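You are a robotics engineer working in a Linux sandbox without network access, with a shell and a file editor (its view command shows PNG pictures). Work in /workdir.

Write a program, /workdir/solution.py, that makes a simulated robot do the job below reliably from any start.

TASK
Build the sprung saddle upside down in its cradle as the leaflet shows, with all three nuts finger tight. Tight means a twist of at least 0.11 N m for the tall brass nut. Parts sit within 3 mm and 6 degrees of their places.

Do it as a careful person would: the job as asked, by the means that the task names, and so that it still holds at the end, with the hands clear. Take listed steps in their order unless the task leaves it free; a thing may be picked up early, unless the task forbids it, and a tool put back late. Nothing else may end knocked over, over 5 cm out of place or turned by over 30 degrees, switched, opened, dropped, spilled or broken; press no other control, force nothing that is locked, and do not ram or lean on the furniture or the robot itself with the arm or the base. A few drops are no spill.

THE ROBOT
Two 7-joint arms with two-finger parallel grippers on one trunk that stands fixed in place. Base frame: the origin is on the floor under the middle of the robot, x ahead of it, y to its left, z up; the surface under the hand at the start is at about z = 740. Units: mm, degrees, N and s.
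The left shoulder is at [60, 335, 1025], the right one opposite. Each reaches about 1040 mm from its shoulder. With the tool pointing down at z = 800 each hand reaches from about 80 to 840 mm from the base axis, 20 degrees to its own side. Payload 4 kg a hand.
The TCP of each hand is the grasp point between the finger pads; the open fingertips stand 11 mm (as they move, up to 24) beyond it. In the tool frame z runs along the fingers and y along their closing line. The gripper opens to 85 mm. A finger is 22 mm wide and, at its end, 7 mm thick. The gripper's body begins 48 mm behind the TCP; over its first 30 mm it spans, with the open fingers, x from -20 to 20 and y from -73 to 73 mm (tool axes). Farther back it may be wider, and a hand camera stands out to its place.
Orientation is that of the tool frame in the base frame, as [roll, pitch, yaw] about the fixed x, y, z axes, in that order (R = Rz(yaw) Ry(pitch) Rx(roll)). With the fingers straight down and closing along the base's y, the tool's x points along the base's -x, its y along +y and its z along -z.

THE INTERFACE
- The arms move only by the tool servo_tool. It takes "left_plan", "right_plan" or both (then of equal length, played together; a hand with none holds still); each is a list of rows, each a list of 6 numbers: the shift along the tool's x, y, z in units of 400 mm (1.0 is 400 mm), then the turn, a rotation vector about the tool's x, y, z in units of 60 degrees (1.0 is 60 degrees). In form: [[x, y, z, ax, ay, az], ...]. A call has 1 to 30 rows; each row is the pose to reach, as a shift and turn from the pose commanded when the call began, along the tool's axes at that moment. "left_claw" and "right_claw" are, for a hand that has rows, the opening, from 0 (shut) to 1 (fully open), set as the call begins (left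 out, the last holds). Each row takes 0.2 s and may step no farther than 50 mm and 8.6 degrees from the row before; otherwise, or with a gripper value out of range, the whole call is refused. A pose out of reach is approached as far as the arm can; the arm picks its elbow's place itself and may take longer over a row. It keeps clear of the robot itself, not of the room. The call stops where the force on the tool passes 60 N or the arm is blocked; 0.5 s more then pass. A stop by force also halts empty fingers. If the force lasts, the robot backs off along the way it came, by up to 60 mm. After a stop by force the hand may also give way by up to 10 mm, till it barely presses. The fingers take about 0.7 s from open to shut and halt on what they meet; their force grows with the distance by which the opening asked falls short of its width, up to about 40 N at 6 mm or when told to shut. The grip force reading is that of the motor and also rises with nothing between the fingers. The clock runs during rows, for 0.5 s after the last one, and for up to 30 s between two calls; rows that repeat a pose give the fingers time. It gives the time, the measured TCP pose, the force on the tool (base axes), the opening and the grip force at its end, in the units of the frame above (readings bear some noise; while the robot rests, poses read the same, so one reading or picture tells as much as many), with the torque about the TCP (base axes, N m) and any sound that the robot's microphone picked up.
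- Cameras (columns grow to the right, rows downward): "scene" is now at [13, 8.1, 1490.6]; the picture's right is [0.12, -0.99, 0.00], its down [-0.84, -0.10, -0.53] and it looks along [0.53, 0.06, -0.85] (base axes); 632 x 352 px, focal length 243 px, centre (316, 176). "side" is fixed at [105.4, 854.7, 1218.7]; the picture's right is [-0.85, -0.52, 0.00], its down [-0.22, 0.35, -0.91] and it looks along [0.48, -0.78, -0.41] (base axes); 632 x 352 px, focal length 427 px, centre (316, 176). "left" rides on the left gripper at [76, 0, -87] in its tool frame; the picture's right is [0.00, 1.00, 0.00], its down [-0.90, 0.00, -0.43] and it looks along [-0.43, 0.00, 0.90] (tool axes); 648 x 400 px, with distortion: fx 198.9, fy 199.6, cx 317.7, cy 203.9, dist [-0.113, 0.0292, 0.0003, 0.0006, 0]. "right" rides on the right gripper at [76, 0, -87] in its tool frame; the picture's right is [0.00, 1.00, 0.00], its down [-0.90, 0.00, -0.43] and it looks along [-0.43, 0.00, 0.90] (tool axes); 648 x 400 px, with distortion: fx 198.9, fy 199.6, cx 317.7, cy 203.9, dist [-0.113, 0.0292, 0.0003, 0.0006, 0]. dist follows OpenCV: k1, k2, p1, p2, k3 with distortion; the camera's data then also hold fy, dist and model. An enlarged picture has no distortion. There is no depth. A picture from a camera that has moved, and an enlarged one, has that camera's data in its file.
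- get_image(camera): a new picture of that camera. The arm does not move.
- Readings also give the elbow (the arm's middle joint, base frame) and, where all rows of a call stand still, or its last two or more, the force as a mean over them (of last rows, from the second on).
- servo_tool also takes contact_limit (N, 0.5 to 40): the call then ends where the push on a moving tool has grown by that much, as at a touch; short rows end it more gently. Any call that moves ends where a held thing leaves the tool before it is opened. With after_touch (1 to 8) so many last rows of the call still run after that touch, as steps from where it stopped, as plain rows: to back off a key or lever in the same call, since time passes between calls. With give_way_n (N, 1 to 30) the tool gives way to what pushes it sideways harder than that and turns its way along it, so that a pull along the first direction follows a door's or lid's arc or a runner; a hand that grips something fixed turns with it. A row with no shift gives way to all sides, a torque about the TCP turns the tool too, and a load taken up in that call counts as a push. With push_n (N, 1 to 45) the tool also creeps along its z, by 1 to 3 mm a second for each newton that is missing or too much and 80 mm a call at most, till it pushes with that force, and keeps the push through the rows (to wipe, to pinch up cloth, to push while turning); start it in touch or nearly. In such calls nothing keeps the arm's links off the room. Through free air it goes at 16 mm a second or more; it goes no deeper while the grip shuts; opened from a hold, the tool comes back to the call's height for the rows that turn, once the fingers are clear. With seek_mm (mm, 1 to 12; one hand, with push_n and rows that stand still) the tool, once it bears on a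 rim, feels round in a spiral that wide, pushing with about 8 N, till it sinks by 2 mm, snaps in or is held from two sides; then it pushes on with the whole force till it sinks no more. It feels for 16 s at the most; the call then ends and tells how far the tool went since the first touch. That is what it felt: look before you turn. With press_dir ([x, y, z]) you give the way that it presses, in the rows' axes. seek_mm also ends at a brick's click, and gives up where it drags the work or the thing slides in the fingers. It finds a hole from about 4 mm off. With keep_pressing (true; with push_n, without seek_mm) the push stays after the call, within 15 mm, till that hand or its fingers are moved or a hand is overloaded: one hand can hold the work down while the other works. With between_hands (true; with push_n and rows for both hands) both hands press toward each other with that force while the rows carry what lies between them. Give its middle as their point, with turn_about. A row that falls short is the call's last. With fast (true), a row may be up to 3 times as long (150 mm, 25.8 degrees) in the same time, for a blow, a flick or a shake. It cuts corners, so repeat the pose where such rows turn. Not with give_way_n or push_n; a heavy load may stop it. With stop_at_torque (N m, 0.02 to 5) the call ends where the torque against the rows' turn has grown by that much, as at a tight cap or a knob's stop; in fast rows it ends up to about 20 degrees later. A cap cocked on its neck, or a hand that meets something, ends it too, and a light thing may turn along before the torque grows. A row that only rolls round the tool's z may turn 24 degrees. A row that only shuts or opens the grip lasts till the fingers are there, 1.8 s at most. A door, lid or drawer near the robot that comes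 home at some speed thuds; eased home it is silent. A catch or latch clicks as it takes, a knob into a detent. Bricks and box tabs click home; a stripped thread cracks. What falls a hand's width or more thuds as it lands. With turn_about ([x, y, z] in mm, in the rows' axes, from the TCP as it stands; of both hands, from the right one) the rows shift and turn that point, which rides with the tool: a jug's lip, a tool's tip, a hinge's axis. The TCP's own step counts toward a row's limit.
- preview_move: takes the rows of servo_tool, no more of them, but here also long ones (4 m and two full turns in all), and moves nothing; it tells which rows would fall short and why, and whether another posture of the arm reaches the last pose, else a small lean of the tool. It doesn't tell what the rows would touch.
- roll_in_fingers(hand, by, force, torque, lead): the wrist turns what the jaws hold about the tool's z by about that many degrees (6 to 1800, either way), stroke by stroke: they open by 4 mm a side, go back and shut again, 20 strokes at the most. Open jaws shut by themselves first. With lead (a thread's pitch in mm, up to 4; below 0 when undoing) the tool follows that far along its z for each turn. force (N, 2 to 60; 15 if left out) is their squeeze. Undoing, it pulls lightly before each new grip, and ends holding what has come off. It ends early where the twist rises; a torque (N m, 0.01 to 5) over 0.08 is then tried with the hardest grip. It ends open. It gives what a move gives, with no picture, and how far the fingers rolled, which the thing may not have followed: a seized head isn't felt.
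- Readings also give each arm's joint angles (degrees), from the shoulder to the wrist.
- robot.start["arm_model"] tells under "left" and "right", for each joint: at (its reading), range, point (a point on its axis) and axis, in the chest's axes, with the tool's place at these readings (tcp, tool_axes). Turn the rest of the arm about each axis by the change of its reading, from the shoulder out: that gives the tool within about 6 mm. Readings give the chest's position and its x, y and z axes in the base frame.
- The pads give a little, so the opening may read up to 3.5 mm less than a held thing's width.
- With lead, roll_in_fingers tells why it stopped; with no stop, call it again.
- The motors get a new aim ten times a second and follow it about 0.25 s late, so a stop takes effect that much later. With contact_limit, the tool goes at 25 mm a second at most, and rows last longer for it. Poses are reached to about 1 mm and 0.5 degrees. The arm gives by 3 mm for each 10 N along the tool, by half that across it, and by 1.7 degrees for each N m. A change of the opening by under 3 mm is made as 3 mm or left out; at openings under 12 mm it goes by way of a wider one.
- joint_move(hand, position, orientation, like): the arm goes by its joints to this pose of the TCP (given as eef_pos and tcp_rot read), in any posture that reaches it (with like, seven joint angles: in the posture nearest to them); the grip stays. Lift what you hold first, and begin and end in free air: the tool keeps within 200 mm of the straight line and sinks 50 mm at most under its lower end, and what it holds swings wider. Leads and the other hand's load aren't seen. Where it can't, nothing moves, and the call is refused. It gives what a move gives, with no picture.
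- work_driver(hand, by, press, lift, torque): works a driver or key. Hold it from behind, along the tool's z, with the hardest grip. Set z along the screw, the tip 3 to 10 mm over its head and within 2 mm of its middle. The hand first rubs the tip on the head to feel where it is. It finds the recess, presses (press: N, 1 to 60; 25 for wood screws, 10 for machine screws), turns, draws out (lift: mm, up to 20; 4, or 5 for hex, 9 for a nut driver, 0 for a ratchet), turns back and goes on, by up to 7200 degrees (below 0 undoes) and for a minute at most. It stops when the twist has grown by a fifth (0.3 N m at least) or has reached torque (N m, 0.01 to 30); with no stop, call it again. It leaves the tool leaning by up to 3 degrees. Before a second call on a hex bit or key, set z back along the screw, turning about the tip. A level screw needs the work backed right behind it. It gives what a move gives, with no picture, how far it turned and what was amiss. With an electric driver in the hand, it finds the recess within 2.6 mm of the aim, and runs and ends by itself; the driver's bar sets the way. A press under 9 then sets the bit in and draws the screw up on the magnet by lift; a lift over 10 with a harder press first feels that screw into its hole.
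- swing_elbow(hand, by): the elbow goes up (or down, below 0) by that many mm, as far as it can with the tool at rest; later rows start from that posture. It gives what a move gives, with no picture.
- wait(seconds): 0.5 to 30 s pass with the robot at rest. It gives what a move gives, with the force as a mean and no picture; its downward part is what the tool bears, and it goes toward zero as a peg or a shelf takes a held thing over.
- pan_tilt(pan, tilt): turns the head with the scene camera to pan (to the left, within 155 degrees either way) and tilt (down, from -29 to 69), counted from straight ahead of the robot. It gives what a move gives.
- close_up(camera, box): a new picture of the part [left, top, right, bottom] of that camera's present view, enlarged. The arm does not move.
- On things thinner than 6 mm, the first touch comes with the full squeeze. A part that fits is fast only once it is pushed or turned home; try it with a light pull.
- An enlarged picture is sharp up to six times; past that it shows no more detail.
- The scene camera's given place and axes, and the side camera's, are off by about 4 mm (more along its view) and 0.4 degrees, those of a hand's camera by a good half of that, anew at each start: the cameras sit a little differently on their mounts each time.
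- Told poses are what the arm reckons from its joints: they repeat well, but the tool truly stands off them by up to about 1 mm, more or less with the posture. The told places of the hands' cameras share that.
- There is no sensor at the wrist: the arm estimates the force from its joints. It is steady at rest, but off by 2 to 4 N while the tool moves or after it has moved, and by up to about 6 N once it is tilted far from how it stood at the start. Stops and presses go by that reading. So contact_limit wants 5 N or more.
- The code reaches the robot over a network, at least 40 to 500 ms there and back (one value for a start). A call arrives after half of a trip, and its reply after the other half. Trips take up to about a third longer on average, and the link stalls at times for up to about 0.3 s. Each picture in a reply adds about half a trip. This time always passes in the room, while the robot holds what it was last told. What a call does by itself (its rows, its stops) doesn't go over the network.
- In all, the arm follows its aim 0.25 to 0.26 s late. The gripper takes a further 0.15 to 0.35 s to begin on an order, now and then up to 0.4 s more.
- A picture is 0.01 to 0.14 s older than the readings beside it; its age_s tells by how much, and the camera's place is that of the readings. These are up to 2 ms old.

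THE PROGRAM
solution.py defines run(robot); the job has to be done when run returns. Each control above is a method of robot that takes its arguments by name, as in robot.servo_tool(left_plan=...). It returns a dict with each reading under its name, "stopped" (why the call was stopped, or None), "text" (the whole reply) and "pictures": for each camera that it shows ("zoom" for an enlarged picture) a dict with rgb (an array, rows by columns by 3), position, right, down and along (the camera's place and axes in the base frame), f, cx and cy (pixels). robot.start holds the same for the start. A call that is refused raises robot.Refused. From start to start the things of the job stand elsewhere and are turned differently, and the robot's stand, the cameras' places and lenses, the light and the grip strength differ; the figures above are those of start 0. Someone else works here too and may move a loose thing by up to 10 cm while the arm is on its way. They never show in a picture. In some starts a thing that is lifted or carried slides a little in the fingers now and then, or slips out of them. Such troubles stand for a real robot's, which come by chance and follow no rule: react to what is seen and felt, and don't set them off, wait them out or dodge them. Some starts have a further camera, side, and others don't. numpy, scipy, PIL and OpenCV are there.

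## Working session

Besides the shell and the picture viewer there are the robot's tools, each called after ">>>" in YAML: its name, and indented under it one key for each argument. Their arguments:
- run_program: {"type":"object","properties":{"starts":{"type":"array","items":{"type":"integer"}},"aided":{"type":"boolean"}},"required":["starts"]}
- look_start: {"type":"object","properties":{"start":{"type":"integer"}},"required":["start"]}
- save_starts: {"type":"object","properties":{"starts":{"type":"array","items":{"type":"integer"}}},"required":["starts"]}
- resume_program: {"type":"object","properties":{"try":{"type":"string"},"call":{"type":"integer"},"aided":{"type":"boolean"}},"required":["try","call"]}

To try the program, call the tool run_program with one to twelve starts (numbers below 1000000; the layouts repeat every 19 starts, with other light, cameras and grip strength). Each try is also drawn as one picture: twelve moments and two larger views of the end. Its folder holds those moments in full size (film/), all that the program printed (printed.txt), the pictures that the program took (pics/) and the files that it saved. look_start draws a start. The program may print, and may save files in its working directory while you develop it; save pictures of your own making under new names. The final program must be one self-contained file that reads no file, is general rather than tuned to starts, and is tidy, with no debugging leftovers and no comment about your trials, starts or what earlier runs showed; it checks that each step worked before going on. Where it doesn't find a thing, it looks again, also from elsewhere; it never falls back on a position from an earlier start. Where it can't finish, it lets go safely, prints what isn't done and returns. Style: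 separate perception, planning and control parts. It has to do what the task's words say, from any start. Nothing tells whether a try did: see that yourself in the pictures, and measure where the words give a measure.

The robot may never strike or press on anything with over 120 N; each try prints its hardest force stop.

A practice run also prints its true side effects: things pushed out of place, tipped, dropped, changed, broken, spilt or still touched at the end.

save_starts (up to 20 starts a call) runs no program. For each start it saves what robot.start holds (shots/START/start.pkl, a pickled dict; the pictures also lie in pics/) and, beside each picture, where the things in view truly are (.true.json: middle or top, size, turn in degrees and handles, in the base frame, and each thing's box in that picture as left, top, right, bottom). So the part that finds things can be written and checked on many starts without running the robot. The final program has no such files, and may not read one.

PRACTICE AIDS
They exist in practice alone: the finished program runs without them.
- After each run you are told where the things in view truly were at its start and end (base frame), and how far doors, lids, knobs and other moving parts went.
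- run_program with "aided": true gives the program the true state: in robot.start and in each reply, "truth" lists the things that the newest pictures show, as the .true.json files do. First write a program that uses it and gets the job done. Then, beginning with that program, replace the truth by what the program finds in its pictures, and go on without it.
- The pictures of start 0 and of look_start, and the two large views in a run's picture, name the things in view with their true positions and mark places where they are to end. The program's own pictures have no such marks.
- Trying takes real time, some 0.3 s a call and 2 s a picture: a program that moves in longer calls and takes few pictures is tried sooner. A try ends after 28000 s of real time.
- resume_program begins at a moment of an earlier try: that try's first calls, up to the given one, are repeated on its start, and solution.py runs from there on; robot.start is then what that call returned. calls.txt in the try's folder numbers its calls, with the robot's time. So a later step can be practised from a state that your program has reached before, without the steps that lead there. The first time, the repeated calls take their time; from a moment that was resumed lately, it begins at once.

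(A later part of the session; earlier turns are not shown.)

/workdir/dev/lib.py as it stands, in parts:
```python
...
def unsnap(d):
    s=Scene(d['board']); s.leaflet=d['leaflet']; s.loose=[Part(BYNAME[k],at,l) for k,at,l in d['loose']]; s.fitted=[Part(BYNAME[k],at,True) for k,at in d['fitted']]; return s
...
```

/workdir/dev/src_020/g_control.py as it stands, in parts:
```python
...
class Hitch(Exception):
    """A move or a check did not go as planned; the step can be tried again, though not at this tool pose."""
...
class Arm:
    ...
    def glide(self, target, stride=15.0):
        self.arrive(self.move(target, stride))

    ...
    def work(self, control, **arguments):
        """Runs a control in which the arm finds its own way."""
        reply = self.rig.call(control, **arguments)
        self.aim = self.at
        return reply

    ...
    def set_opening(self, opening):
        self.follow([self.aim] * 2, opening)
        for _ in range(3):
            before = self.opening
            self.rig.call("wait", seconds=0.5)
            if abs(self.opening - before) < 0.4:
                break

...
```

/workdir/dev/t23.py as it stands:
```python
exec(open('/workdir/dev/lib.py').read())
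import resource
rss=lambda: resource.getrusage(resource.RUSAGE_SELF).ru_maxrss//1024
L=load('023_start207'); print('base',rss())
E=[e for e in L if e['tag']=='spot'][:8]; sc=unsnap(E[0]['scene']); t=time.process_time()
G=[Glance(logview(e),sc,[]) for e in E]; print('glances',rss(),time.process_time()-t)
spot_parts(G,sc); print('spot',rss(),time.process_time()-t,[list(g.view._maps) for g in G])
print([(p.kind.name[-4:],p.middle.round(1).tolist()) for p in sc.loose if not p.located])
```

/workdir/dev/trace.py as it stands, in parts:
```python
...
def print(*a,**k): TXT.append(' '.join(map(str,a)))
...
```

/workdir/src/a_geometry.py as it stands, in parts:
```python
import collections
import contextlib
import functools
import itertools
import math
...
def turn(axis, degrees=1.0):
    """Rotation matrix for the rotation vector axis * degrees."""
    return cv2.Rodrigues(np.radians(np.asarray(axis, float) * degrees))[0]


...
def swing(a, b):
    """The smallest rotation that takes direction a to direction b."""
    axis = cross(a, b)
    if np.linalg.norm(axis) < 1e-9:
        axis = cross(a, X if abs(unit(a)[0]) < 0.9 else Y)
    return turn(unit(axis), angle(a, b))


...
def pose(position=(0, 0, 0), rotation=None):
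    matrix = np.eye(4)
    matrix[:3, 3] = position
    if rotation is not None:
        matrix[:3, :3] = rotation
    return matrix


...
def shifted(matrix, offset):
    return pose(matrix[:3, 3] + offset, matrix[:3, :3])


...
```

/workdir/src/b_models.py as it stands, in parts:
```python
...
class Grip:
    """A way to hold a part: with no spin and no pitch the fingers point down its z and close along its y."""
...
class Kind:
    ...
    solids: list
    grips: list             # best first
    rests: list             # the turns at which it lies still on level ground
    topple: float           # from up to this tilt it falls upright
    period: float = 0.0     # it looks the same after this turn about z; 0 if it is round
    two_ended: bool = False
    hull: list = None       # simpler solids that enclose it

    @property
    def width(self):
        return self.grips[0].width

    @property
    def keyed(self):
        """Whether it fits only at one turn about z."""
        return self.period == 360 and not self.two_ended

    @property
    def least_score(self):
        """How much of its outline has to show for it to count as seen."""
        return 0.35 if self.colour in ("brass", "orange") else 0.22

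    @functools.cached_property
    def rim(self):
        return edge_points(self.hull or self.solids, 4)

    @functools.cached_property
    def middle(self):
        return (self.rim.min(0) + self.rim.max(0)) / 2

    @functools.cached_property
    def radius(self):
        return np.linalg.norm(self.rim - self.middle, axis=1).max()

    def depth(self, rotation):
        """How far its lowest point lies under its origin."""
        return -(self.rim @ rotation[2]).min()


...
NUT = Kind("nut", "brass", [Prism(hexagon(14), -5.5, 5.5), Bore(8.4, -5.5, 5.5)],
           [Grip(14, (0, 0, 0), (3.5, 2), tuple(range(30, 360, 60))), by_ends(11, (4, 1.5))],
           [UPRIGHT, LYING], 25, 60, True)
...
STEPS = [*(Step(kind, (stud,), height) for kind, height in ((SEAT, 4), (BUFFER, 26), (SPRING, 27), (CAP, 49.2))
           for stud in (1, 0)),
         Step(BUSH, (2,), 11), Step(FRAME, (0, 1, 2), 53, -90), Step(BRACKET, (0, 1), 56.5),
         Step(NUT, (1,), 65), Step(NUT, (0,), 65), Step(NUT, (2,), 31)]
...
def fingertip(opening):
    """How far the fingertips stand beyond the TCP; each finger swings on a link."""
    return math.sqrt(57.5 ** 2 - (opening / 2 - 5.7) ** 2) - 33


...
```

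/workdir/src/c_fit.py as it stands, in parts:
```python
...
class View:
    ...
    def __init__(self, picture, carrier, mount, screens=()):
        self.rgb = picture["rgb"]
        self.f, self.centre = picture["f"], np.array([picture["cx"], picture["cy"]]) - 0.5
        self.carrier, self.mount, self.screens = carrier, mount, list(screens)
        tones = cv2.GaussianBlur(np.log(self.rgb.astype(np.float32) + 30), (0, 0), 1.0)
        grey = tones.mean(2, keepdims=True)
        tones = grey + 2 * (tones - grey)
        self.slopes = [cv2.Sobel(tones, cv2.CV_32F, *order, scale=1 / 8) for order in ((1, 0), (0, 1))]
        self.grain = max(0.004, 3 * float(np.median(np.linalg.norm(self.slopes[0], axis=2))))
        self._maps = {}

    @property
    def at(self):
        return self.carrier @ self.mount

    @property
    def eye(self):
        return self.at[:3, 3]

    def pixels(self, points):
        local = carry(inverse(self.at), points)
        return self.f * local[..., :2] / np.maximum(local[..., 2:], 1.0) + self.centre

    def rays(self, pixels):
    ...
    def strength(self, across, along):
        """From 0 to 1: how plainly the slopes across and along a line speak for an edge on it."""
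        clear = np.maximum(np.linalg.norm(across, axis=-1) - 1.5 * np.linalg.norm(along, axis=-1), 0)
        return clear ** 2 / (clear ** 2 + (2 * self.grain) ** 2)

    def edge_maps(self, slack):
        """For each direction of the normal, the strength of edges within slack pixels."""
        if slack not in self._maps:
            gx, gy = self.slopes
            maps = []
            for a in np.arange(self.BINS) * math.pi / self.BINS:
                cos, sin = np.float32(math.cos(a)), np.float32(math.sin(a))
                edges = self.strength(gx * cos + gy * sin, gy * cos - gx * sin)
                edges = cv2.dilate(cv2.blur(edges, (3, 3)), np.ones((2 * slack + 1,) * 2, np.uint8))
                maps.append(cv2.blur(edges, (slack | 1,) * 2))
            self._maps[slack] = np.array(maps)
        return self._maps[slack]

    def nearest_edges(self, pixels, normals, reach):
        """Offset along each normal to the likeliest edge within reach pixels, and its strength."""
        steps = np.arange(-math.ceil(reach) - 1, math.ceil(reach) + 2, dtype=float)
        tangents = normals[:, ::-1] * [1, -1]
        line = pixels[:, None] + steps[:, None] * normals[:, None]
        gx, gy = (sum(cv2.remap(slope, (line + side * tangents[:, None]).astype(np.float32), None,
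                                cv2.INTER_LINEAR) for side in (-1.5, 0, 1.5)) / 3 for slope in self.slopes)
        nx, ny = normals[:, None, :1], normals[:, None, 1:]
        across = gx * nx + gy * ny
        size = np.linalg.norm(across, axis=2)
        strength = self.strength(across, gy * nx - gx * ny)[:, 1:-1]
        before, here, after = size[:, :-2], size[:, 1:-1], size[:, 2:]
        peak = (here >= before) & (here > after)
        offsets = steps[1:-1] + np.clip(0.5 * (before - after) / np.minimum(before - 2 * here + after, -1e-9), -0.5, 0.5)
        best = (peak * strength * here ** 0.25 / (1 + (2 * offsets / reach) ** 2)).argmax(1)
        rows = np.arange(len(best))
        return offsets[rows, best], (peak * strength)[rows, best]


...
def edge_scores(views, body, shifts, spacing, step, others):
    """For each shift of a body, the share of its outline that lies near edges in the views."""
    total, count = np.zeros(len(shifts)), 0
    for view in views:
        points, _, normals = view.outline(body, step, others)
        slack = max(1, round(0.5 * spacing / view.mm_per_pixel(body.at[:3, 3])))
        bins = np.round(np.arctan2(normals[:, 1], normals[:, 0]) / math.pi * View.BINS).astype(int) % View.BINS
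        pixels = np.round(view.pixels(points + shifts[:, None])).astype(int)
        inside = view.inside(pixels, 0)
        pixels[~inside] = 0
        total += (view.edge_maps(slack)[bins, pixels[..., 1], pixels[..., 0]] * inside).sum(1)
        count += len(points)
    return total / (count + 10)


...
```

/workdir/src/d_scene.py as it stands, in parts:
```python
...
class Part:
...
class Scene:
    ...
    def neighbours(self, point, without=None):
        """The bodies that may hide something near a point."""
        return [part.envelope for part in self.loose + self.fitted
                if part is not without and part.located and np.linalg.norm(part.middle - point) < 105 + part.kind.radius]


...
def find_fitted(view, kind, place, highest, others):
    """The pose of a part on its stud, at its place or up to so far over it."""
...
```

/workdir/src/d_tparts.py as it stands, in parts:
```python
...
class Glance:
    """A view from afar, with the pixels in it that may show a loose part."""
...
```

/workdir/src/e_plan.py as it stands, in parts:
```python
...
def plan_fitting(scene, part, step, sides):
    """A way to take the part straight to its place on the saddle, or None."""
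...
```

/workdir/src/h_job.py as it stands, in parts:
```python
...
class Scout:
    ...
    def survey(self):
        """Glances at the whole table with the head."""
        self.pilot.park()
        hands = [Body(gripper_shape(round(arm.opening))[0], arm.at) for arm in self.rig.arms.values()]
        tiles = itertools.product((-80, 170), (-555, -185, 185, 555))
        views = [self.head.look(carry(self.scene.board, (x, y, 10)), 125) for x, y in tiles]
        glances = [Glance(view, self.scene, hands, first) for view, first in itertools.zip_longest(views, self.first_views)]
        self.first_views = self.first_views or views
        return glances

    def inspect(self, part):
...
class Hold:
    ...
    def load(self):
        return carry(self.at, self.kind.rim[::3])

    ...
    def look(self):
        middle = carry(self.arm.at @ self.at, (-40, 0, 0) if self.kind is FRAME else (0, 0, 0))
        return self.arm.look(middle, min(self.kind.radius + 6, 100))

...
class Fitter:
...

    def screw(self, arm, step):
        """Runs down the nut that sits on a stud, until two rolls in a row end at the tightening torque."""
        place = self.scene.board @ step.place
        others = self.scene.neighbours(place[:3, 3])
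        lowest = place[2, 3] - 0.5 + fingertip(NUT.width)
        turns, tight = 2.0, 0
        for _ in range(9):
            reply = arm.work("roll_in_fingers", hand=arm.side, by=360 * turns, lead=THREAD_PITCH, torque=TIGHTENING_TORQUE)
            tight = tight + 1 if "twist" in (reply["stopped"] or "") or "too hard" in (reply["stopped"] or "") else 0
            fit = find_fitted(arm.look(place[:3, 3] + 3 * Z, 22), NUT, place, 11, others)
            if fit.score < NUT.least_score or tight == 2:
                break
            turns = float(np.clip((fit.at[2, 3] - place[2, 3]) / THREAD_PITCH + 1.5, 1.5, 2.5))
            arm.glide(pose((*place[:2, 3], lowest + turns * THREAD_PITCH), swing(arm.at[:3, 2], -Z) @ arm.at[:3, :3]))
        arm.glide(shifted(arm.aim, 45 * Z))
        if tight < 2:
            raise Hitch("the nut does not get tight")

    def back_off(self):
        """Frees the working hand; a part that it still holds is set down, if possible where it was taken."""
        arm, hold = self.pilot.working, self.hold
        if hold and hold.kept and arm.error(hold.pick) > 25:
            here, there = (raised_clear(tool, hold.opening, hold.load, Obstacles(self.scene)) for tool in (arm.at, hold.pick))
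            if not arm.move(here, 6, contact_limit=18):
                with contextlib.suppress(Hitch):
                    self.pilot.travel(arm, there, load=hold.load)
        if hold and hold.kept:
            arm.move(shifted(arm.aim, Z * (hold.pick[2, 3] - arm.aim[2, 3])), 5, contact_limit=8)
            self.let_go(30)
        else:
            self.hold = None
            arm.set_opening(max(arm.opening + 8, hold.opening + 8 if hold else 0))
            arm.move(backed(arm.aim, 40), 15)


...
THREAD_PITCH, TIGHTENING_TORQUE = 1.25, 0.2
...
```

```bash
cd /workdir; python3 - <<'E'
p='src/c_fit.py'; s=open(p).read()
old=s[s.index("        tones = cv2.GaussianBlur(np.log(self.rgb"):s.index("    @property\n    def at(self):")]
new='''        self._maps = {}

    @functools.cached_property
    def slopes(self):
        """How the tones change to the right and downward, with differences of colour stressed."""
        tones = cv2.GaussianBlur(np.log(self.rgb.astype(np.float32) + 30), (0, 0), 1.0)
        tones = 2 * tones - tones.mean(2, keepdims=True)
        return [cv2.Sobel(tones, cv2.CV_32F, *order, scale=1 / 8) for order in ((1, 0), (0, 1))]

    @functools.cached_property
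    def grain(self):
        return max(0.004, 3 * float(np.median(np.linalg.norm(self.slopes[0], axis=2))))

'''
s=s.replace(old,new)
old=s[s.index("    def edge_maps(self, slack):"):s.index("    def nearest_edges")]
new='''    @functools.cached_property
    def edges(self):
        """For each direction of the normal, the strength of edges from 0 to 255."""
        gx, gy = self.slopes
        angles = np.arange(self.BINS, dtype=np.float32) * math.pi / self.BINS
        return [cv2.convertScaleAbs(cv2.blur(self.strength(gx * cos + gy * sin, gy * cos - gx * sin), (3, 3)), alpha=255)
                for cos, sin in zip(np.cos(angles), np.sin(angles))]

    def edge_maps(self, slack):
        """The same for edges within slack pixels."""
        if slack not in self._maps:
            square = np.ones((2 * slack + 1,) * 2, np.uint8)
            self._maps[slack] = np.array([cv2.blur(cv2.dilate(edges, square), (slack | 1,) * 2) for edges in self.edges])
        return self._maps[slack]

'''
s=s.replace(old,new)
s=s.replace('''    return total / (count + 10)''','''    return total / 255 / (count + 10)''')
open(p,'w').write(s)
p='src/h_job.py'; s=open(p).read()
s=s.replace('''        glances = [Glance(view, self.scene, hands, first) for view, first in itertools.zip_longest(views, self.first_views)]
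        self.first_views = self.first_views or views
        return glances
''','''        earlier = self.first_views
        self.first_views = earlier or [copy.copy(view) for view in views]
        return [Glance(view, self.scene, hands, first) for view, first in itertools.zip_longest(views, earlier)]
''')
old=s[s.index("    def screw(self, arm, step):"):s.index("    def back_off(self):")]
new='''    def screw(self, arm, step):
        """Runs down the nut that sits on a stud, until two rolls in a row end at the tightening torque."""
        place = self.scene.board @ step.place
        others = self.scene.neighbours(place[:3, 3])
        lowest = place[2, 3] - 1.2 + fingertip(NUT.width)
        turns, tight = float(np.clip((arm.at[2, 3] - lowest) / THREAD_PITCH, 0.5, 2)), 0
        for _ in range(12):
            reply = arm.work("roll_in_fingers", hand=arm.side, by=360 * turns, lead=THREAD_PITCH, torque=TIGHTENING_TORQUE)
            tight = tight + 1 if any(sign in (reply["stopped"] or "") for sign in ("twist", "too hard")) else 0
            if arm.opening < NUT.width + 5:
                arm.set_opening(NUT.width + 8)
            fit = find_fitted(arm.look(place[:3, 3] + 3 * Z, 22), NUT, place, 11, others)
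            gap = fit.at[2, 3] - place[2, 3]
            if fit.score < NUT.least_score or tight == 2:
                break
            turns = 0.5 if tight else float(np.clip(gap / THREAD_PITCH + 0.8, 1.0, 2.5))
            height = lowest + max(turns * THREAD_PITCH, gap - 2)
            arm.glide(pose((*place[:2, 3], height), swing(arm.at[:3, 2], -Z) @ arm.at[:3, :3]))
        arm.glide(shifted(arm.aim, 45 * Z))
        if tight < 2:
            raise Hitch("the nut does not get tight")

'''
s=s.replace(old,new)
open(p,'w').write(s)
p='src/a_geometry.py'; s=open(p).read()
s=s.replace("import contextlib\n","import contextlib\nimport copy\n"); open(p,'w').write(s)
p='src/b_models.py'; s=open(p).read()
s=s.replace("Grip(14, (0, 0, 0), (3.5, 2), tuple","Grip(14, (0, 0, 0), (3.5, 2, 0.5), tuple"); open(p,'w').write(s)
E
cd dev; python3 t23.py; cat > t24.py <<'E'
exec(open('/workdir/dev/lib.py').read())
L=load('023_start203'); e=L[177]; sc=unsnap(e['scene'])
for step in STEPS[-3:]:
  sc.fitted=[Part(s.kind,sc.board@s.place,True) for s in STEPS if s is not step]
  for yaw in range(0,60,10):
    out=[]
    for dz in (-1.5,0,3,7):
        p=Part(NUT,sc.board@step.place@pose(dz*Z,turn(Z,yaw)),True,step); sc.loose=[p]
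        pl=plan_fitting(sc,p,step,dict(left=0,right=0)); out.append(pl and round(float(p.at[2,3]-pl.pick[2,3]+fingertip(14)),1))
    print(step,yaw,out)
E
python3 t24.py
```

```text
base 100
glances 135 0.24044039000000006
spot 212 3.892341729 [[1], [1], [1], [1], [], [1], [], []]
[('ffer', [418.5, -349.5, 766.9]), ('ffer', [312.1, -13.3, 766.9]), ('nut', [633.7, -401.8, 745.6]), ('nut', [240.5, -215.7, 745.6]), ('nut', [301.8, -87.3, 754.6]), ('ring', [343.5, -475.0, 763.1]), ('ring', [298.5, -147.9, 772.1]), ('bush', [700.0, -289.1, 751.1])]
nut on the far rear stud 0 [2.0, 3.5, 3.5, 3.5]
nut on the far rear stud 10 [2.0, 3.5, 3.5, 3.5]
nut on the far rear stud 20 [2.0, 3.5, 3.5, 3.5]
nut on the far rear stud 30 [2.0, 3.5, 3.5, 3.5]
nut on the far rear stud 40 [2.0, 3.5, 3.5, 3.5]
nut on the far rear stud 50 [2.0, 3.5, 3.5, 3.5]
nut on the near rear stud 0 [3.5, 3.5, 3.5, 3.5]
nut on the near rear stud 10 [3.5, 3.5, 3.5, 3.5]
nut on the near rear stud 20 [3.5, 3.5, 3.5, 3.5]
nut on the near rear stud 30 [3.5, 3.5, 3.5, 3.5]
nut on the near rear stud 40 [3.5, 3.5, 3.5, 3.5]
nut on the near rear stud 50 [3.5, 3.5, 3.5, 3.5]
nut on the nose stud 0 [0.5, 2.0, 3.5, 3.5]
nut on the nose stud 10 [0.5, 2.0, 3.5, 3.5]
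nut on the nose stud 20 [0.5, 2.0, 3.5, 3.5]
nut on the nose stud 30 [None, 0.5, 3.5, 3.5]
nut on the nose stud 40 [0.5, 2.0, 3.5, 3.5]
nut on the nose stud 50 [0.5, 2.0, 3.5, 3.5]
```

>>> run_program:
  starts: [202,204,205,206,208,210,211,212,213,214]
  aided: true

```text
start 202: the program ran to its end; ended at 1506 s after 649 calls; force stops 0; side effects: none; picture: runs/024_start202/film.png
truly, at the start (base frame, mm): black spring seat middle [575.0, -65.0, 765.0], turned -90.0 degrees; orange buffer middle [296.0, 80.0, 758.0], turned -126.0 degrees; chrome coil spring middle [307.0, -51.0, 768.0], turned 118.0 degrees; silver spring cap middle [575.0, -140.0, 764.0], turned -90.0 degrees; black spring seat middle [505.0, -65.0, 765.0], turned -90.0 degrees; orange buffer middle [363.0, 155.0, 767.0], turned -99.0 degrees; chrome coil spring middle [501.0, -308.0, 760.0], turned -166.0 degrees; silver spring cap middle [505.0, -140.0, 764.0], turned -90.0 degrees; white nose bush middle [333.0, -313.0, 751.0], turned 45.0 degrees; black rail frame middle [450.0, 390.0, 780.0], turned 0.0 degrees; red reflector bracket middle [455.0, 530.0, 778.0], turned -90.0 degrees; tall brass nut middle [399.0, -282.0, 747.0], turned -13.0 degrees; tall brass nut middle [624.0, -219.0, 754.0], turned -28.0 degrees; tall brass nut middle [458.0, -122.0, 754.0], turned -16.0 degrees; brown saddle top middle [505.0, 145.0, 803.0], turned -90.0 degrees; saddle job board middle [475.0, 145.0, 768.0], turned -90.0 degrees
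truly, at the end (base frame, mm): black spring seat middle [450.0, 67.0, 793.0], turned -90.0 degrees; orange buffer middle [450.0, 67.0, 815.0], turned -141.0 degrees; chrome coil spring middle [559.0, 67.0, 816.0], turned 158.0 degrees; silver spring cap middle [450.0, 67.0, 838.0], turned -66.0 degrees; black spring seat middle [560.0, 66.0, 793.0], turned -91.0 degrees; orange buffer middle [560.0, 67.0, 815.0], turned -85.0 degrees; chrome coil spring middle [450.0, 67.0, 816.0], turned -110.0 degrees; silver spring cap middle [560.0, 67.0, 838.0], turned -75.0 degrees; white nose bush middle [505.0, 243.0, 800.0], turned 148.0 degrees; black rail frame middle [505.0, 155.0, 830.0], turned -90.0 degrees; red reflector bracket middle [504.0, 66.0, 863.0], turned -90.0 degrees; tall brass nut middle [409.0, -270.0, 747.0], turned 22.0 degrees; tall brass nut middle [450.0, 67.0, 854.0], turned -31.0 degrees; tall brass nut middle [560.0, 67.0, 854.0], turned -18.0 degrees
Not done: nut on the nose stud 1506.2 END real 1896 cpu 159 rss 311

start 204: the program ran to its end; ended at 1378 s after 511 calls; force stops 0; side effects: none; picture: runs/024_start204/film.png
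truly, at the start (base frame, mm): black spring seat middle [575.0, -165.0, 765.0], turned -90.0 degrees; orange buffer middle [407.0, -336.0, 767.0], turned -109.0 degrees; chrome coil spring middle [555.0, -423.0, 763.0], turned 147.0 degrees; silver spring cap middle [575.0, -240.0, 764.0], turned -90.0 degrees; black spring seat middle [505.0, -165.0, 765.0], turned -90.0 degrees; orange buffer middle [350.0, 51.0, 767.0], turned -32.0 degrees; chrome coil spring middle [301.0, -257.0, 767.0], turned 99.0 degrees; silver spring cap middle [505.0, -240.0, 764.0], turned -90.0 degrees; white nose bush middle [710.0, -256.0, 751.0], turned -15.0 degrees; black rail frame middle [450.0, 290.0, 780.0], turned 0.0 degrees; red reflector bracket middle [455.0, 430.0, 778.0], turned -90.0 degrees; tall brass nut middle [388.0, -411.0, 745.0], turned -132.0 degrees; tall brass nut middle [596.0, -338.0, 754.0], turned 10.0 degrees; tall brass nut middle [337.0, -190.0, 754.0], turned 119.0 degrees; brown saddle top middle [505.0, 45.0, 803.0], turned -90.0 degrees; saddle job board middle [475.0, 45.0, 768.0], turned -90.0 degrees
truly, at the end (base frame, mm): black spring seat middle [450.0, -32.0, 793.0], turned -133.0 degrees; orange buffer middle [560.0, -32.0, 815.0], turned -77.0 degrees; chrome coil spring middle [560.0, -32.0, 816.0], turned -179.0 degrees; silver spring cap middle [450.0, -33.0, 838.0], turned -75.0 degrees; black spring seat middle [560.0, -32.0, 793.0], turned -105.0 degrees; orange buffer middle [451.0, -33.0, 815.0], turned -32.0 degrees; chrome coil spring middle [450.0, -32.0, 816.0], turned 147.0 degrees; silver spring cap middle [560.0, -32.0, 838.0], turned -75.0 degrees; white nose bush middle [505.0, 143.0, 800.0], turned 30.0 degrees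; black rail frame middle [505.0, 56.0, 830.0], turned -90.0 degrees; red reflector bracket middle [506.0, -33.0, 863.0], turned -90.0 degrees; tall brass nut middle [505.0, 143.0, 820.0], turned -59.0 degrees; tall brass nut middle [560.0, -32.0, 854.0], turned 41.0 degrees; tall brass nut middle [450.0, -33.0, 854.0], turned 75.0 degrees
The saddle is built and its three nuts are tight. 1377.9 END real 2004 cpu 73 rss 302

start 205: the program ran to its end; ended at 1381 s after 499 calls; force stops 0; side effects: none; picture: runs/024_start205/film.png
truly, at the start (base frame, mm): black spring seat middle [625.0, -115.0, 765.0], turned -90.0 degrees; orange buffer middle [747.0, -151.0, 758.0], turned 8.0 degrees; chrome coil spring middle [493.0, -265.0, 772.0], turned 60.0 degrees; silver spring cap middle [625.0, -190.0, 764.0], turned -90.0 degrees; black spring seat middle [555.0, -115.0, 765.0], turned -90.0 degrees; orange buffer middle [430.0, -402.0, 758.0], turned 53.0 degrees; chrome coil spring middle [362.0, -253.0, 769.0], turned -103.0 degrees; silver spring cap middle [555.0, -190.0, 764.0], turned -90.0 degrees; white nose bush middle [420.0, -4.0, 760.0], turned 134.0 degrees; black rail frame middle [500.0, 340.0, 780.0], turned 0.0 degrees; red reflector bracket middle [505.0, 480.0, 778.0], turned -90.0 degrees; tall brass nut middle [648.0, -297.0, 754.0], turned -168.0 degrees; tall brass nut middle [595.0, -64.0, 754.0], turned -134.0 degrees; tall brass nut middle [671.0, -123.0, 754.0], turned 134.0 degrees; brown saddle top middle [555.0, 95.0, 803.0], turned -90.0 degrees; saddle job board middle [525.0, 95.0, 768.0], turned -90.0 degrees
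truly, at the end (base frame, mm): black spring seat middle [499.0, 17.0, 793.0], turned -16.0 degrees; orange buffer middle [499.0, 18.0, 815.0], turned 172.0 degrees; chrome coil spring middle [609.0, 18.0, 816.0], turned 74.0 degrees; silver spring cap middle [500.0, 18.0, 838.0], turned -75.0 degrees; black spring seat middle [609.0, 18.0, 793.0], turned -102.0 degrees; orange buffer middle [609.0, 17.0, 815.0], turned 103.0 degrees; chrome coil spring middle [499.0, 17.0, 816.0], turned -52.0 degrees; silver spring cap middle [609.0, 17.0, 838.0], turned -75.0 degrees; white nose bush middle [555.0, 194.0, 800.0], turned -91.0 degrees; black rail frame middle [555.0, 105.0, 830.0], turned -90.0 degrees; red reflector bracket middle [555.0, 17.0, 863.0], turned -90.0 degrees; tall brass nut middle [609.0, 17.0, 854.0], turned -145.0 degrees; tall brass nut middle [499.0, 17.0, 854.0], turned -105.0 degrees; tall brass nut middle [555.0, 193.0, 820.0], turned -59.0 degrees
The saddle is built and its three nuts are tight. 1381.0 END real 2185 cpu 77 rss 305

start 206: the program ran to its end; ended at 1459 s after 524 calls; force stops 0; side effects: none; picture: runs/024_start206/film.png
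truly, at the start (base frame, mm): black spring seat middle [675.0, -165.0, 765.0], turned -90.0 degrees; orange buffer middle [410.0, -195.0, 758.0], turned 108.0 degrees; chrome coil spring middle [410.0, -284.0, 768.0], turned 170.0 degrees; silver spring cap middle [675.0, -240.0, 764.0], turned -90.0 degrees; black spring seat middle [605.0, -165.0, 765.0], turned -90.0 degrees; orange buffer middle [481.0, -319.0, 767.0], turned -102.0 degrees; chrome coil spring middle [745.0, -425.0, 763.0], turned 97.0 degrees; silver spring cap middle [605.0, -240.0, 764.0], turned -90.0 degrees; white nose bush middle [643.0, -315.0, 760.0], turned 18.0 degrees; black rail frame middle [550.0, 290.0, 780.0], turned 0.0 degrees; red reflector bracket middle [555.0, 430.0, 778.0], turned -90.0 degrees; tall brass nut middle [412.0, -98.0, 745.0], turned -127.0 degrees; tall brass nut middle [789.0, -239.0, 745.0], turned 29.0 degrees; tall brass nut middle [537.0, -115.0, 754.0], turned 76.0 degrees; brown saddle top middle [605.0, 45.0, 803.0], turned -90.0 degrees; saddle job board middle [575.0, 45.0, 768.0], turned -90.0 degrees
truly, at the end (base frame, mm): black spring seat middle [549.0, -32.0, 793.0], turned -106.0 degrees; orange buffer middle [550.0, -32.0, 815.0], turned 122.0 degrees; chrome coil spring middle [549.0, -32.0, 816.0], turned -160.0 degrees; silver spring cap middle [550.0, -32.0, 838.0], turned -75.0 degrees; black spring seat middle [659.0, -33.0, 793.0], turned -106.0 degrees; orange buffer middle [660.0, -32.0, 815.0], turned -76.0 degrees; chrome coil spring middle [659.0, -32.0, 816.0], turned 132.0 degrees; silver spring cap middle [660.0, -32.0, 838.0], turned -75.0 degrees; white nose bush middle [606.0, 144.0, 800.0], turned 61.0 degrees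; black rail frame middle [605.0, 56.0, 830.0], turned -90.0 degrees; red reflector bracket middle [605.0, -32.0, 863.0], turned -90.0 degrees; tall brass nut middle [549.0, -32.0, 854.0], turned -154.0 degrees; tall brass nut middle [605.0, 143.0, 820.0], turned 122.0 degrees; tall brass nut middle [659.0, -33.0, 854.0], turned 143.0 degrees
The saddle is built and its three nuts are tight. 1459.1 END real 2089 cpu 102 rss 303

start 208: the program ran to its end; ended at 1491 s after 539 calls; force stops 0; side effects: none; picture: runs/024_start208/film.png
truly, at the start (base frame, mm): black spring seat middle [625.0, -65.0, 765.0], turned -90.0 degrees; orange buffer middle [383.0, 112.0, 767.0], turned -95.0 degrees; chrome coil spring middle [793.0, -169.0, 763.0], turned -52.0 degrees; silver spring cap middle [625.0, -140.0, 764.0], turned -90.0 degrees; black spring seat middle [555.0, -65.0, 765.0], turned -90.0 degrees; orange buffer middle [422.0, -253.0, 767.0], turned 103.0 degrees; chrome coil spring middle [391.0, -13.0, 772.0], turned -3.0 degrees; silver spring cap middle [555.0, -140.0, 764.0], turned -90.0 degrees; white nose bush middle [363.0, -128.0, 751.0], turned 23.0 degrees; black rail frame middle [500.0, 390.0, 780.0], turned 0.0 degrees; red reflector bracket middle [505.0, 530.0, 778.0], turned -90.0 degrees; tall brass nut middle [670.0, -235.0, 754.0], turned -110.0 degrees; tall brass nut middle [493.0, -324.0, 745.0], turned 121.0 degrees; tall brass nut middle [509.0, -115.0, 754.0], turned 75.0 degrees; brown saddle top middle [555.0, 145.0, 803.0], turned -90.0 degrees; saddle job board middle [525.0, 145.0, 768.0], turned -90.0 degrees
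truly, at the end (base frame, mm): black spring seat middle [503.0, 68.0, 793.0], turned -91.0 degrees; orange buffer middle [612.0, 67.0, 815.0], turned -81.0 degrees; chrome coil spring middle [503.0, 69.0, 816.0], turned 47.0 degrees; silver spring cap middle [503.0, 68.0, 838.0], turned -61.0 degrees; black spring seat middle [612.0, 67.0, 793.0], turned -75.0 degrees; orange buffer middle [503.0, 68.0, 815.0], turned 84.0 degrees; chrome coil spring middle [612.0, 67.0, 816.0], turned 7.0 degrees; silver spring cap middle [613.0, 67.0, 838.0], turned -75.0 degrees; white nose bush middle [560.0, 243.0, 800.0], turned 7.0 degrees; black rail frame middle [559.0, 154.0, 830.0], turned -91.0 degrees; red reflector bracket middle [558.0, 67.0, 863.0], turned -91.0 degrees; tall brass nut middle [503.0, 68.0, 854.0], turned -89.0 degrees; tall brass nut middle [560.0, 243.0, 820.0], turned -178.0 degrees; tall brass nut middle [613.0, 66.0, 854.0], turned 135.0 degrees
The saddle is built and its three nuts are tight. 1490.5 END real 2209 cpu 125 rss 317

start 210: the program ran to its end; ended at 1243 s after 415 calls; force stops 0; side effects: none; picture: runs/024_start210/film.png
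truly, at the start (base frame, mm): black spring seat middle [525.0, -115.0, 765.0], turned -90.0 degrees; orange buffer middle [243.0, -257.0, 758.0], turned -93.0 degrees; chrome coil spring middle [280.0, -71.0, 772.0], turned -10.0 degrees; silver spring cap middle [525.0, -190.0, 764.0], turned -90.0 degrees; black spring seat middle [455.0, -115.0, 765.0], turned -90.0 degrees; orange buffer middle [425.0, -359.0, 758.0], turned -2.0 degrees; chrome coil spring middle [320.0, -268.0, 772.0], turned -146.0 degrees; silver spring cap middle [455.0, -190.0, 764.0], turned -90.0 degrees; white nose bush middle [563.0, -314.0, 760.0], turned 60.0 degrees; black rail frame middle [400.0, 340.0, 780.0], turned 0.0 degrees; red reflector bracket middle [405.0, 480.0, 778.0], turned -90.0 degrees; tall brass nut middle [584.0, -192.0, 749.0], turned -143.0 degrees; tall brass nut middle [628.0, -141.0, 745.0], turned 44.0 degrees; tall brass nut middle [460.0, -256.0, 754.0], turned 59.0 degrees; brown saddle top middle [455.0, 95.0, 803.0], turned -90.0 degrees; saddle leaflet middle [717.0, 132.0, 873.0], turned -84.0 degrees
truly, at the end (base frame, mm): black spring seat middle [401.0, 17.0, 793.0], turned -90.0 degrees; orange buffer middle [511.0, 17.0, 815.0], turned -122.0 degrees; chrome coil spring middle [401.0, 18.0, 816.0], turned -21.0 degrees; silver spring cap middle [400.0, 17.0, 838.0], turned -60.0 degrees; black spring seat middle [510.0, 17.0, 793.0], turned -90.0 degrees; orange buffer middle [400.0, 17.0, 815.0], turned 43.0 degrees; chrome coil spring middle [511.0, 17.0, 816.0], turned -121.0 degrees; silver spring cap middle [510.0, 17.0, 838.0], turned -75.0 degrees; white nose bush middle [456.0, 193.0, 800.0], turned 120.0 degrees; black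 rail frame middle [456.0, 105.0, 830.0], turned -90.0 degrees; red reflector bracket middle [456.0, 17.0, 863.0], turned -90.0 degrees; tall brass nut middle [455.0, 193.0, 820.0], turned -57.0 degrees; tall brass nut middle [400.0, 17.0, 854.0], turned -38.0 degrees; tall brass nut middle [510.0, 17.0, 854.0], turned 22.0 degrees
The saddle is built and its three nuts are tight. 1242.8 END real 1964 cpu 59 rss 312

start 211: the program ran to its end; ended at 1345 s after 498 calls; force stops 0; side effects: none; picture: runs/024_start211/film.png
truly, at the start (base frame, mm): black spring seat middle [525.0, -165.0, 765.0], turned -90.0 degrees; orange buffer middle [249.0, -48.0, 751.0], turned -95.0 degrees; chrome coil spring middle [393.0, -162.0, 772.0], turned -76.0 degrees; silver spring cap middle [525.0, -240.0, 764.0], turned -90.0 degrees; black spring seat middle [455.0, -165.0, 765.0], turned -90.0 degrees; orange buffer middle [251.0, 157.0, 758.0], turned 117.0 degrees; chrome coil spring middle [468.0, -383.0, 768.0], turned 1.0 degrees; silver spring cap middle [455.0, -240.0, 764.0], turned -90.0 degrees; white nose bush middle [455.0, -329.0, 760.0], turned 161.0 degrees; black rail frame middle [400.0, 290.0, 780.0], turned 0.0 degrees; red reflector bracket middle [405.0, 430.0, 778.0], turned -90.0 degrees; tall brass nut middle [251.0, -356.0, 745.0], turned 74.0 degrees; tall brass nut middle [698.0, -283.0, 745.0], turned 24.0 degrees; tall brass nut middle [311.0, -118.0, 754.0], turned 145.0 degrees; brown saddle top middle [455.0, 45.0, 803.0], turned -90.0 degrees; saddle job board middle [425.0, 45.0, 768.0], turned -90.0 degrees
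truly, at the end (base frame, mm): black spring seat middle [400.0, -33.0, 793.0], turned -91.0 degrees; orange buffer middle [401.0, -33.0, 815.0], turned 45.0 degrees; chrome coil spring middle [510.0, -33.0, 816.0], turned -89.0 degrees; silver spring cap middle [400.0, -33.0, 838.0], turned -60.0 degrees; black spring seat middle [510.0, -33.0, 793.0], turned -30.0 degrees; orange buffer middle [510.0, -33.0, 815.0], turned 88.0 degrees; chrome coil spring middle [400.0, -33.0, 816.0], turned 134.0 degrees; silver spring cap middle [510.0, -33.0, 838.0], turned -75.0 degrees; white nose bush middle [455.0, 143.0, 800.0], turned -139.0 degrees; black rail frame middle [456.0, 56.0, 830.0], turned -90.0 degrees; red reflector bracket middle [455.0, -33.0, 863.0], turned -90.0 degrees; tall brass nut middle [455.0, 143.0, 820.0], turned 123.0 degrees; tall brass nut middle [400.0, -33.0, 854.0], turned 93.0 degrees; tall brass nut middle [510.0, -33.0, 854.0], turned 85.0 degrees
The saddle is built and its three nuts are tight. 1345.3 END real 1973 cpu 78 rss 302

start 212: the program ran to its end; ended at 1321 s after 473 calls; force stops 0; side effects: none; picture: runs/024_start212/film.png
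truly, at the start (base frame, mm): black spring seat middle [575.0, -115.0, 765.0], turned -90.0 degrees; orange buffer middle [673.0, -171.0, 758.0], turned -73.0 degrees; chrome coil spring middle [477.0, -271.0, 772.0], turned 174.0 degrees; silver spring cap middle [575.0, -190.0, 764.0], turned -90.0 degrees; black spring seat middle [505.0, -115.0, 765.0], turned -90.0 degrees; orange buffer middle [368.0, 216.0, 767.0], turned 50.0 degrees; chrome coil spring middle [623.0, -256.0, 772.0], turned -97.0 degrees; silver spring cap middle [505.0, -190.0, 764.0], turned -90.0 degrees; white nose bush middle [296.0, -94.0, 751.0], turned 144.0 degrees; black rail frame middle [450.0, 340.0, 780.0], turned 0.0 degrees; red reflector bracket middle [455.0, 480.0, 778.0], turned -90.0 degrees; tall brass nut middle [316.0, -284.0, 749.0], turned 166.0 degrees; tall brass nut middle [622.0, -89.0, 754.0], turned 68.0 degrees; tall brass nut middle [289.0, -251.0, 745.0], turned 86.0 degrees; brown saddle top middle [505.0, 95.0, 803.0], turned -90.0 degrees; saddle job board middle [475.0, 95.0, 768.0], turned -90.0 degrees
truly, at the end (base frame, mm): black spring seat middle [449.0, 17.0, 793.0], turned -91.0 degrees; orange buffer middle [449.0, 17.0, 815.0], turned -28.0 degrees; chrome coil spring middle [449.0, 18.0, 816.0], turned -151.0 degrees; silver spring cap middle [449.0, 18.0, 838.0], turned -61.0 degrees; black spring seat middle [559.0, 17.0, 793.0], turned -106.0 degrees; orange buffer middle [560.0, 17.0, 815.0], turned 35.0 degrees; chrome coil spring middle [558.0, 17.0, 816.0], turned -78.0 degrees; silver spring cap middle [559.0, 17.0, 838.0], turned -75.0 degrees; white nose bush middle [505.0, 193.0, 800.0], turned 174.0 degrees; black rail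 frame middle [505.0, 105.0, 830.0], turned -90.0 degrees; red reflector bracket middle [505.0, 17.0, 863.0], turned -90.0 degrees; tall brass nut middle [449.0, 17.0, 854.0], turned 154.0 degrees; tall brass nut middle [559.0, 17.0, 854.0], turned 18.0 degrees; tall brass nut middle [505.0, 193.0, 820.0], turned -178.0 degrees
The saddle is built and its three nuts are tight. 1320.9 END real 2081 cpu 116 rss 313

start 213: the program ran to its end; ended at 1345 s after 418 calls; force stops 0; side effects: none; picture: runs/024_start213/film.png
truly, at the start (base frame, mm): black spring seat middle [575.0, -115.0, 765.0], turned -90.0 degrees; orange buffer middle [619.0, -247.0, 767.0], turned -140.0 degrees; chrome coil spring middle [357.0, -66.0, 772.0], turned 51.0 degrees; silver spring cap middle [575.0, -190.0, 764.0], turned -90.0 degrees; black spring seat middle [505.0, -115.0, 765.0], turned -90.0 degrees; orange buffer middle [413.0, -127.0, 767.0], turned 45.0 degrees; chrome coil spring middle [439.0, -350.0, 763.0], turned 21.0 degrees; silver spring cap middle [505.0, -190.0, 764.0], turned -90.0 degrees; white nose bush middle [357.0, -6.0, 760.0], turned -129.0 degrees; black rail frame middle [450.0, 340.0, 780.0], turned 0.0 degrees; red reflector bracket middle [455.0, 480.0, 778.0], turned -90.0 degrees; tall brass nut middle [766.0, -187.0, 745.0], turned -100.0 degrees; tall brass nut middle [427.0, -216.0, 754.0], turned -144.0 degrees; tall brass nut middle [368.0, -152.0, 754.0], turned -99.0 degrees; brown saddle top middle [505.0, 95.0, 803.0], turned -90.0 degrees; saddle job board middle [475.0, 95.0, 768.0], turned -90.0 degrees
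truly, at the end (base frame, mm): black spring seat middle [450.0, 17.0, 793.0], turned -90.0 degrees; orange buffer middle [560.0, 17.0, 815.0], turned -125.0 degrees; chrome coil spring middle [560.0, 17.0, 816.0], turned 36.0 degrees; silver spring cap middle [450.0, 17.0, 838.0], turned -60.0 degrees; black spring seat middle [560.0, 17.0, 793.0], turned -105.0 degrees; orange buffer middle [450.0, 17.0, 815.0], turned 59.0 degrees; chrome coil spring middle [450.0, 17.0, 816.0], turned 65.0 degrees; silver spring cap middle [560.0, 17.0, 838.0], turned -75.0 degrees; white nose bush middle [505.0, 193.0, 800.0], turned -129.0 degrees; black rail frame middle [505.0, 106.0, 830.0], turned -90.0 degrees; red reflector bracket middle [505.0, 18.0, 863.0], turned -90.0 degrees; tall brass nut middle [505.0, 193.0, 820.0], turned -179.0 degrees; tall brass nut middle [450.0, 17.0, 854.0], turned -152.0 degrees; tall brass nut middle [560.0, 17.0, 854.0], turned -141.0 degrees
The saddle is built and its three nuts are tight. 1345.1 END real 2090 cpu 58 rss 311

start 214: the program ran to its end; ended at 1476 s after 580 calls; force stops 0; side effects: none; picture: runs/024_start214/film.png
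truly, at the start (base frame, mm): black spring seat middle [525.0, -265.0, 765.0], turned -90.0 degrees; orange buffer middle [348.0, -497.0, 751.0], turned 168.0 degrees; chrome coil spring middle [352.0, -340.0, 772.0], turned -56.0 degrees; silver spring cap middle [525.0, -340.0, 764.0], turned -90.0 degrees; black spring seat middle [455.0, -265.0, 765.0], turned -90.0 degrees; orange buffer middle [277.0, -236.0, 767.0], turned 16.0 degrees; chrome coil spring middle [588.0, -431.0, 769.0], turned 42.0 degrees; silver spring cap middle [455.0, -340.0, 764.0], turned -90.0 degrees; white nose bush middle [495.0, -553.0, 751.0], turned -87.0 degrees; black rail frame middle [400.0, 190.0, 780.0], turned 0.0 degrees; red reflector bracket middle [405.0, 330.0, 778.0], turned -90.0 degrees; tall brass nut middle [402.0, -498.0, 745.0], turned 10.0 degrees; tall brass nut middle [288.0, -166.0, 754.0], turned -165.0 degrees; tall brass nut middle [446.0, -433.0, 754.0], turned -128.0 degrees; saddle leaflet middle [746.0, -82.0, 873.0], turned -86.0 degrees; brown saddle top middle [455.0, -55.0, 803.0], turned -90.0 degrees
truly, at the end (base frame, mm): black spring seat middle [400.0, -133.0, 793.0], turned -104.0 degrees; orange buffer middle [400.0, -133.0, 815.0], turned 45.0 degrees; chrome coil spring middle [509.0, -132.0, 816.0], turned -25.0 degrees; silver spring cap middle [400.0, -133.0, 838.0], turned -59.0 degrees; black spring seat middle [510.0, -132.0, 793.0], turned -102.0 degrees; orange buffer middle [510.0, -132.0, 815.0], turned 22.0 degrees; chrome coil spring middle [400.0, -132.0, 816.0], turned 76.0 degrees; silver spring cap middle [510.0, -132.0, 838.0], turned -72.0 degrees; white nose bush middle [454.0, 44.0, 800.0], turned -15.0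 degrees; black rail frame middle [455.0, -44.0, 830.0], turned -90.0 degrees; red reflector bracket middle [455.0, -133.0, 863.0], turned -90.0 degrees; tall brass nut middle [454.0, 43.0, 820.0], turned -120.0 degrees; tall brass nut middle [400.0, -133.0, 855.0], turned 165.0 degrees; tall brass nut middle [510.0, -132.0, 855.0], turned -85.0 degrees
The saddle is built and its three nuts are tight. 1475.6 END real 2555 cpu 95 rss 293
```

```bash
cd /workdir; pkill mon.sh; sed -n '2p;8p;14p;18p' dev/mon.txt; grep "HITCH\|Giving\|!!" runs/024_start*/trace.txt | sed 's/runs.024_start//; s/.trace.txt//; s/; the commanded pose is now the measured one//; s/elbows.*//' | awk '{k=$1" "$4$5$6$7$8$9$10$11$12$13$14; if(c[substr($1,1,3) $4 $9 $10 $11 $12 $13]++<2) print}' | cut -c1-190
```

```text
202: 467.8    !! servo_tool ['heard: thud'] 
202: 467.8 HITCH spring cap on the near rear stud the right arm stopped: stopped in row 16 (right hand): the held thing left the tool [-119. -186.  138.] w 9.2
202:1169.6 HITCH nut on the nose stud the fingers did not close on the nut [ -80. -442.   18.] w 0.0
202:1223.5 HITCH nut on the nose stud the fingers did not close on the nut [ -67. -431.   24.] w 8.4
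202:Giving up: no nut is to be found
204: 116.0 HITCH spring seat on the near rear stud the right arm stopped: stopped in row 12 (right hand): the held thing left the tool [ -47. -158.  108.] w 23.3
204: 164.2 HITCH spring seat on the near rear stud the right arm stopped: stopped in row 21 (right hand): the held thing left the tool [  22. -371.   53.] w 21.6
205: 204.8 HITCH buffer on the near rear stud the right arm has no clear way [ -4. -15. 137.] w 49.9
205: 361.7 HITCH coil spring on the near rear stud the right arm stopped: stopped in row 9 (right hand): the held thing left the tool [ -72. -191.  129.] w 16.8
205:1143.7    !! servo_tool ['heard: thud'] 
205:1143.7 HITCH nut on the nose stud the left arm stopped: stopped in row 21 (left hand): the held thing left the tool [-91.  71. 166.] w 0.0
206: 165.1 HITCH buffer on the far rear stud the buffer is no longer where it was [ -93. -364.   92.] w 37.1
206: 840.1 HITCH nut on the near rear stud the fingers met something on their way to the nut [-163. -141.   23.] w 28.1
206: 870.3 HITCH nut on the near rear stud the fingers met something on their way to the nut [-166. -144.   24.] w 22.0
208: 183.1 HITCH buffer on the far rear stud the fingers did not close on the buffer [-102. -399.   38.] w 0.0
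208: 508.3 HITCH rail frame on its studs the studs are not where they were [ 30.  25. 135.] w 50.1
208: 955.2 HITCH nut on the near rear stud the right arm stopped: stopped in row 11 (right hand): the held thing left the tool [ -40. -409.   76.] w 0.0
211: 297.8 HITCH coil spring on the far rear stud the coil spring is no longer where it was [ -32. -208.   93.] w 56.0
212: 432.3 HITCH rail frame on its studs the rail frame does not come up with the hand [-15. 246.  81.] w 38.4
214:1091.1 HITCH nut on the nose stud the nut does not go down its stud [29. 96. 98.] w 14.0
214:1136.1    !! servo_tool ['heard: thud'] 
214:1136.1 HITCH nut on the nose stud the right arm stopped: stopped in row 21 (right hand): the held thing left the tool [ -41. -137.  164.] w 0.0
214:1181.8 HITCH nut on the nose stud the right arm has no clear way [ -44. -139.   69.] w 15.5
```

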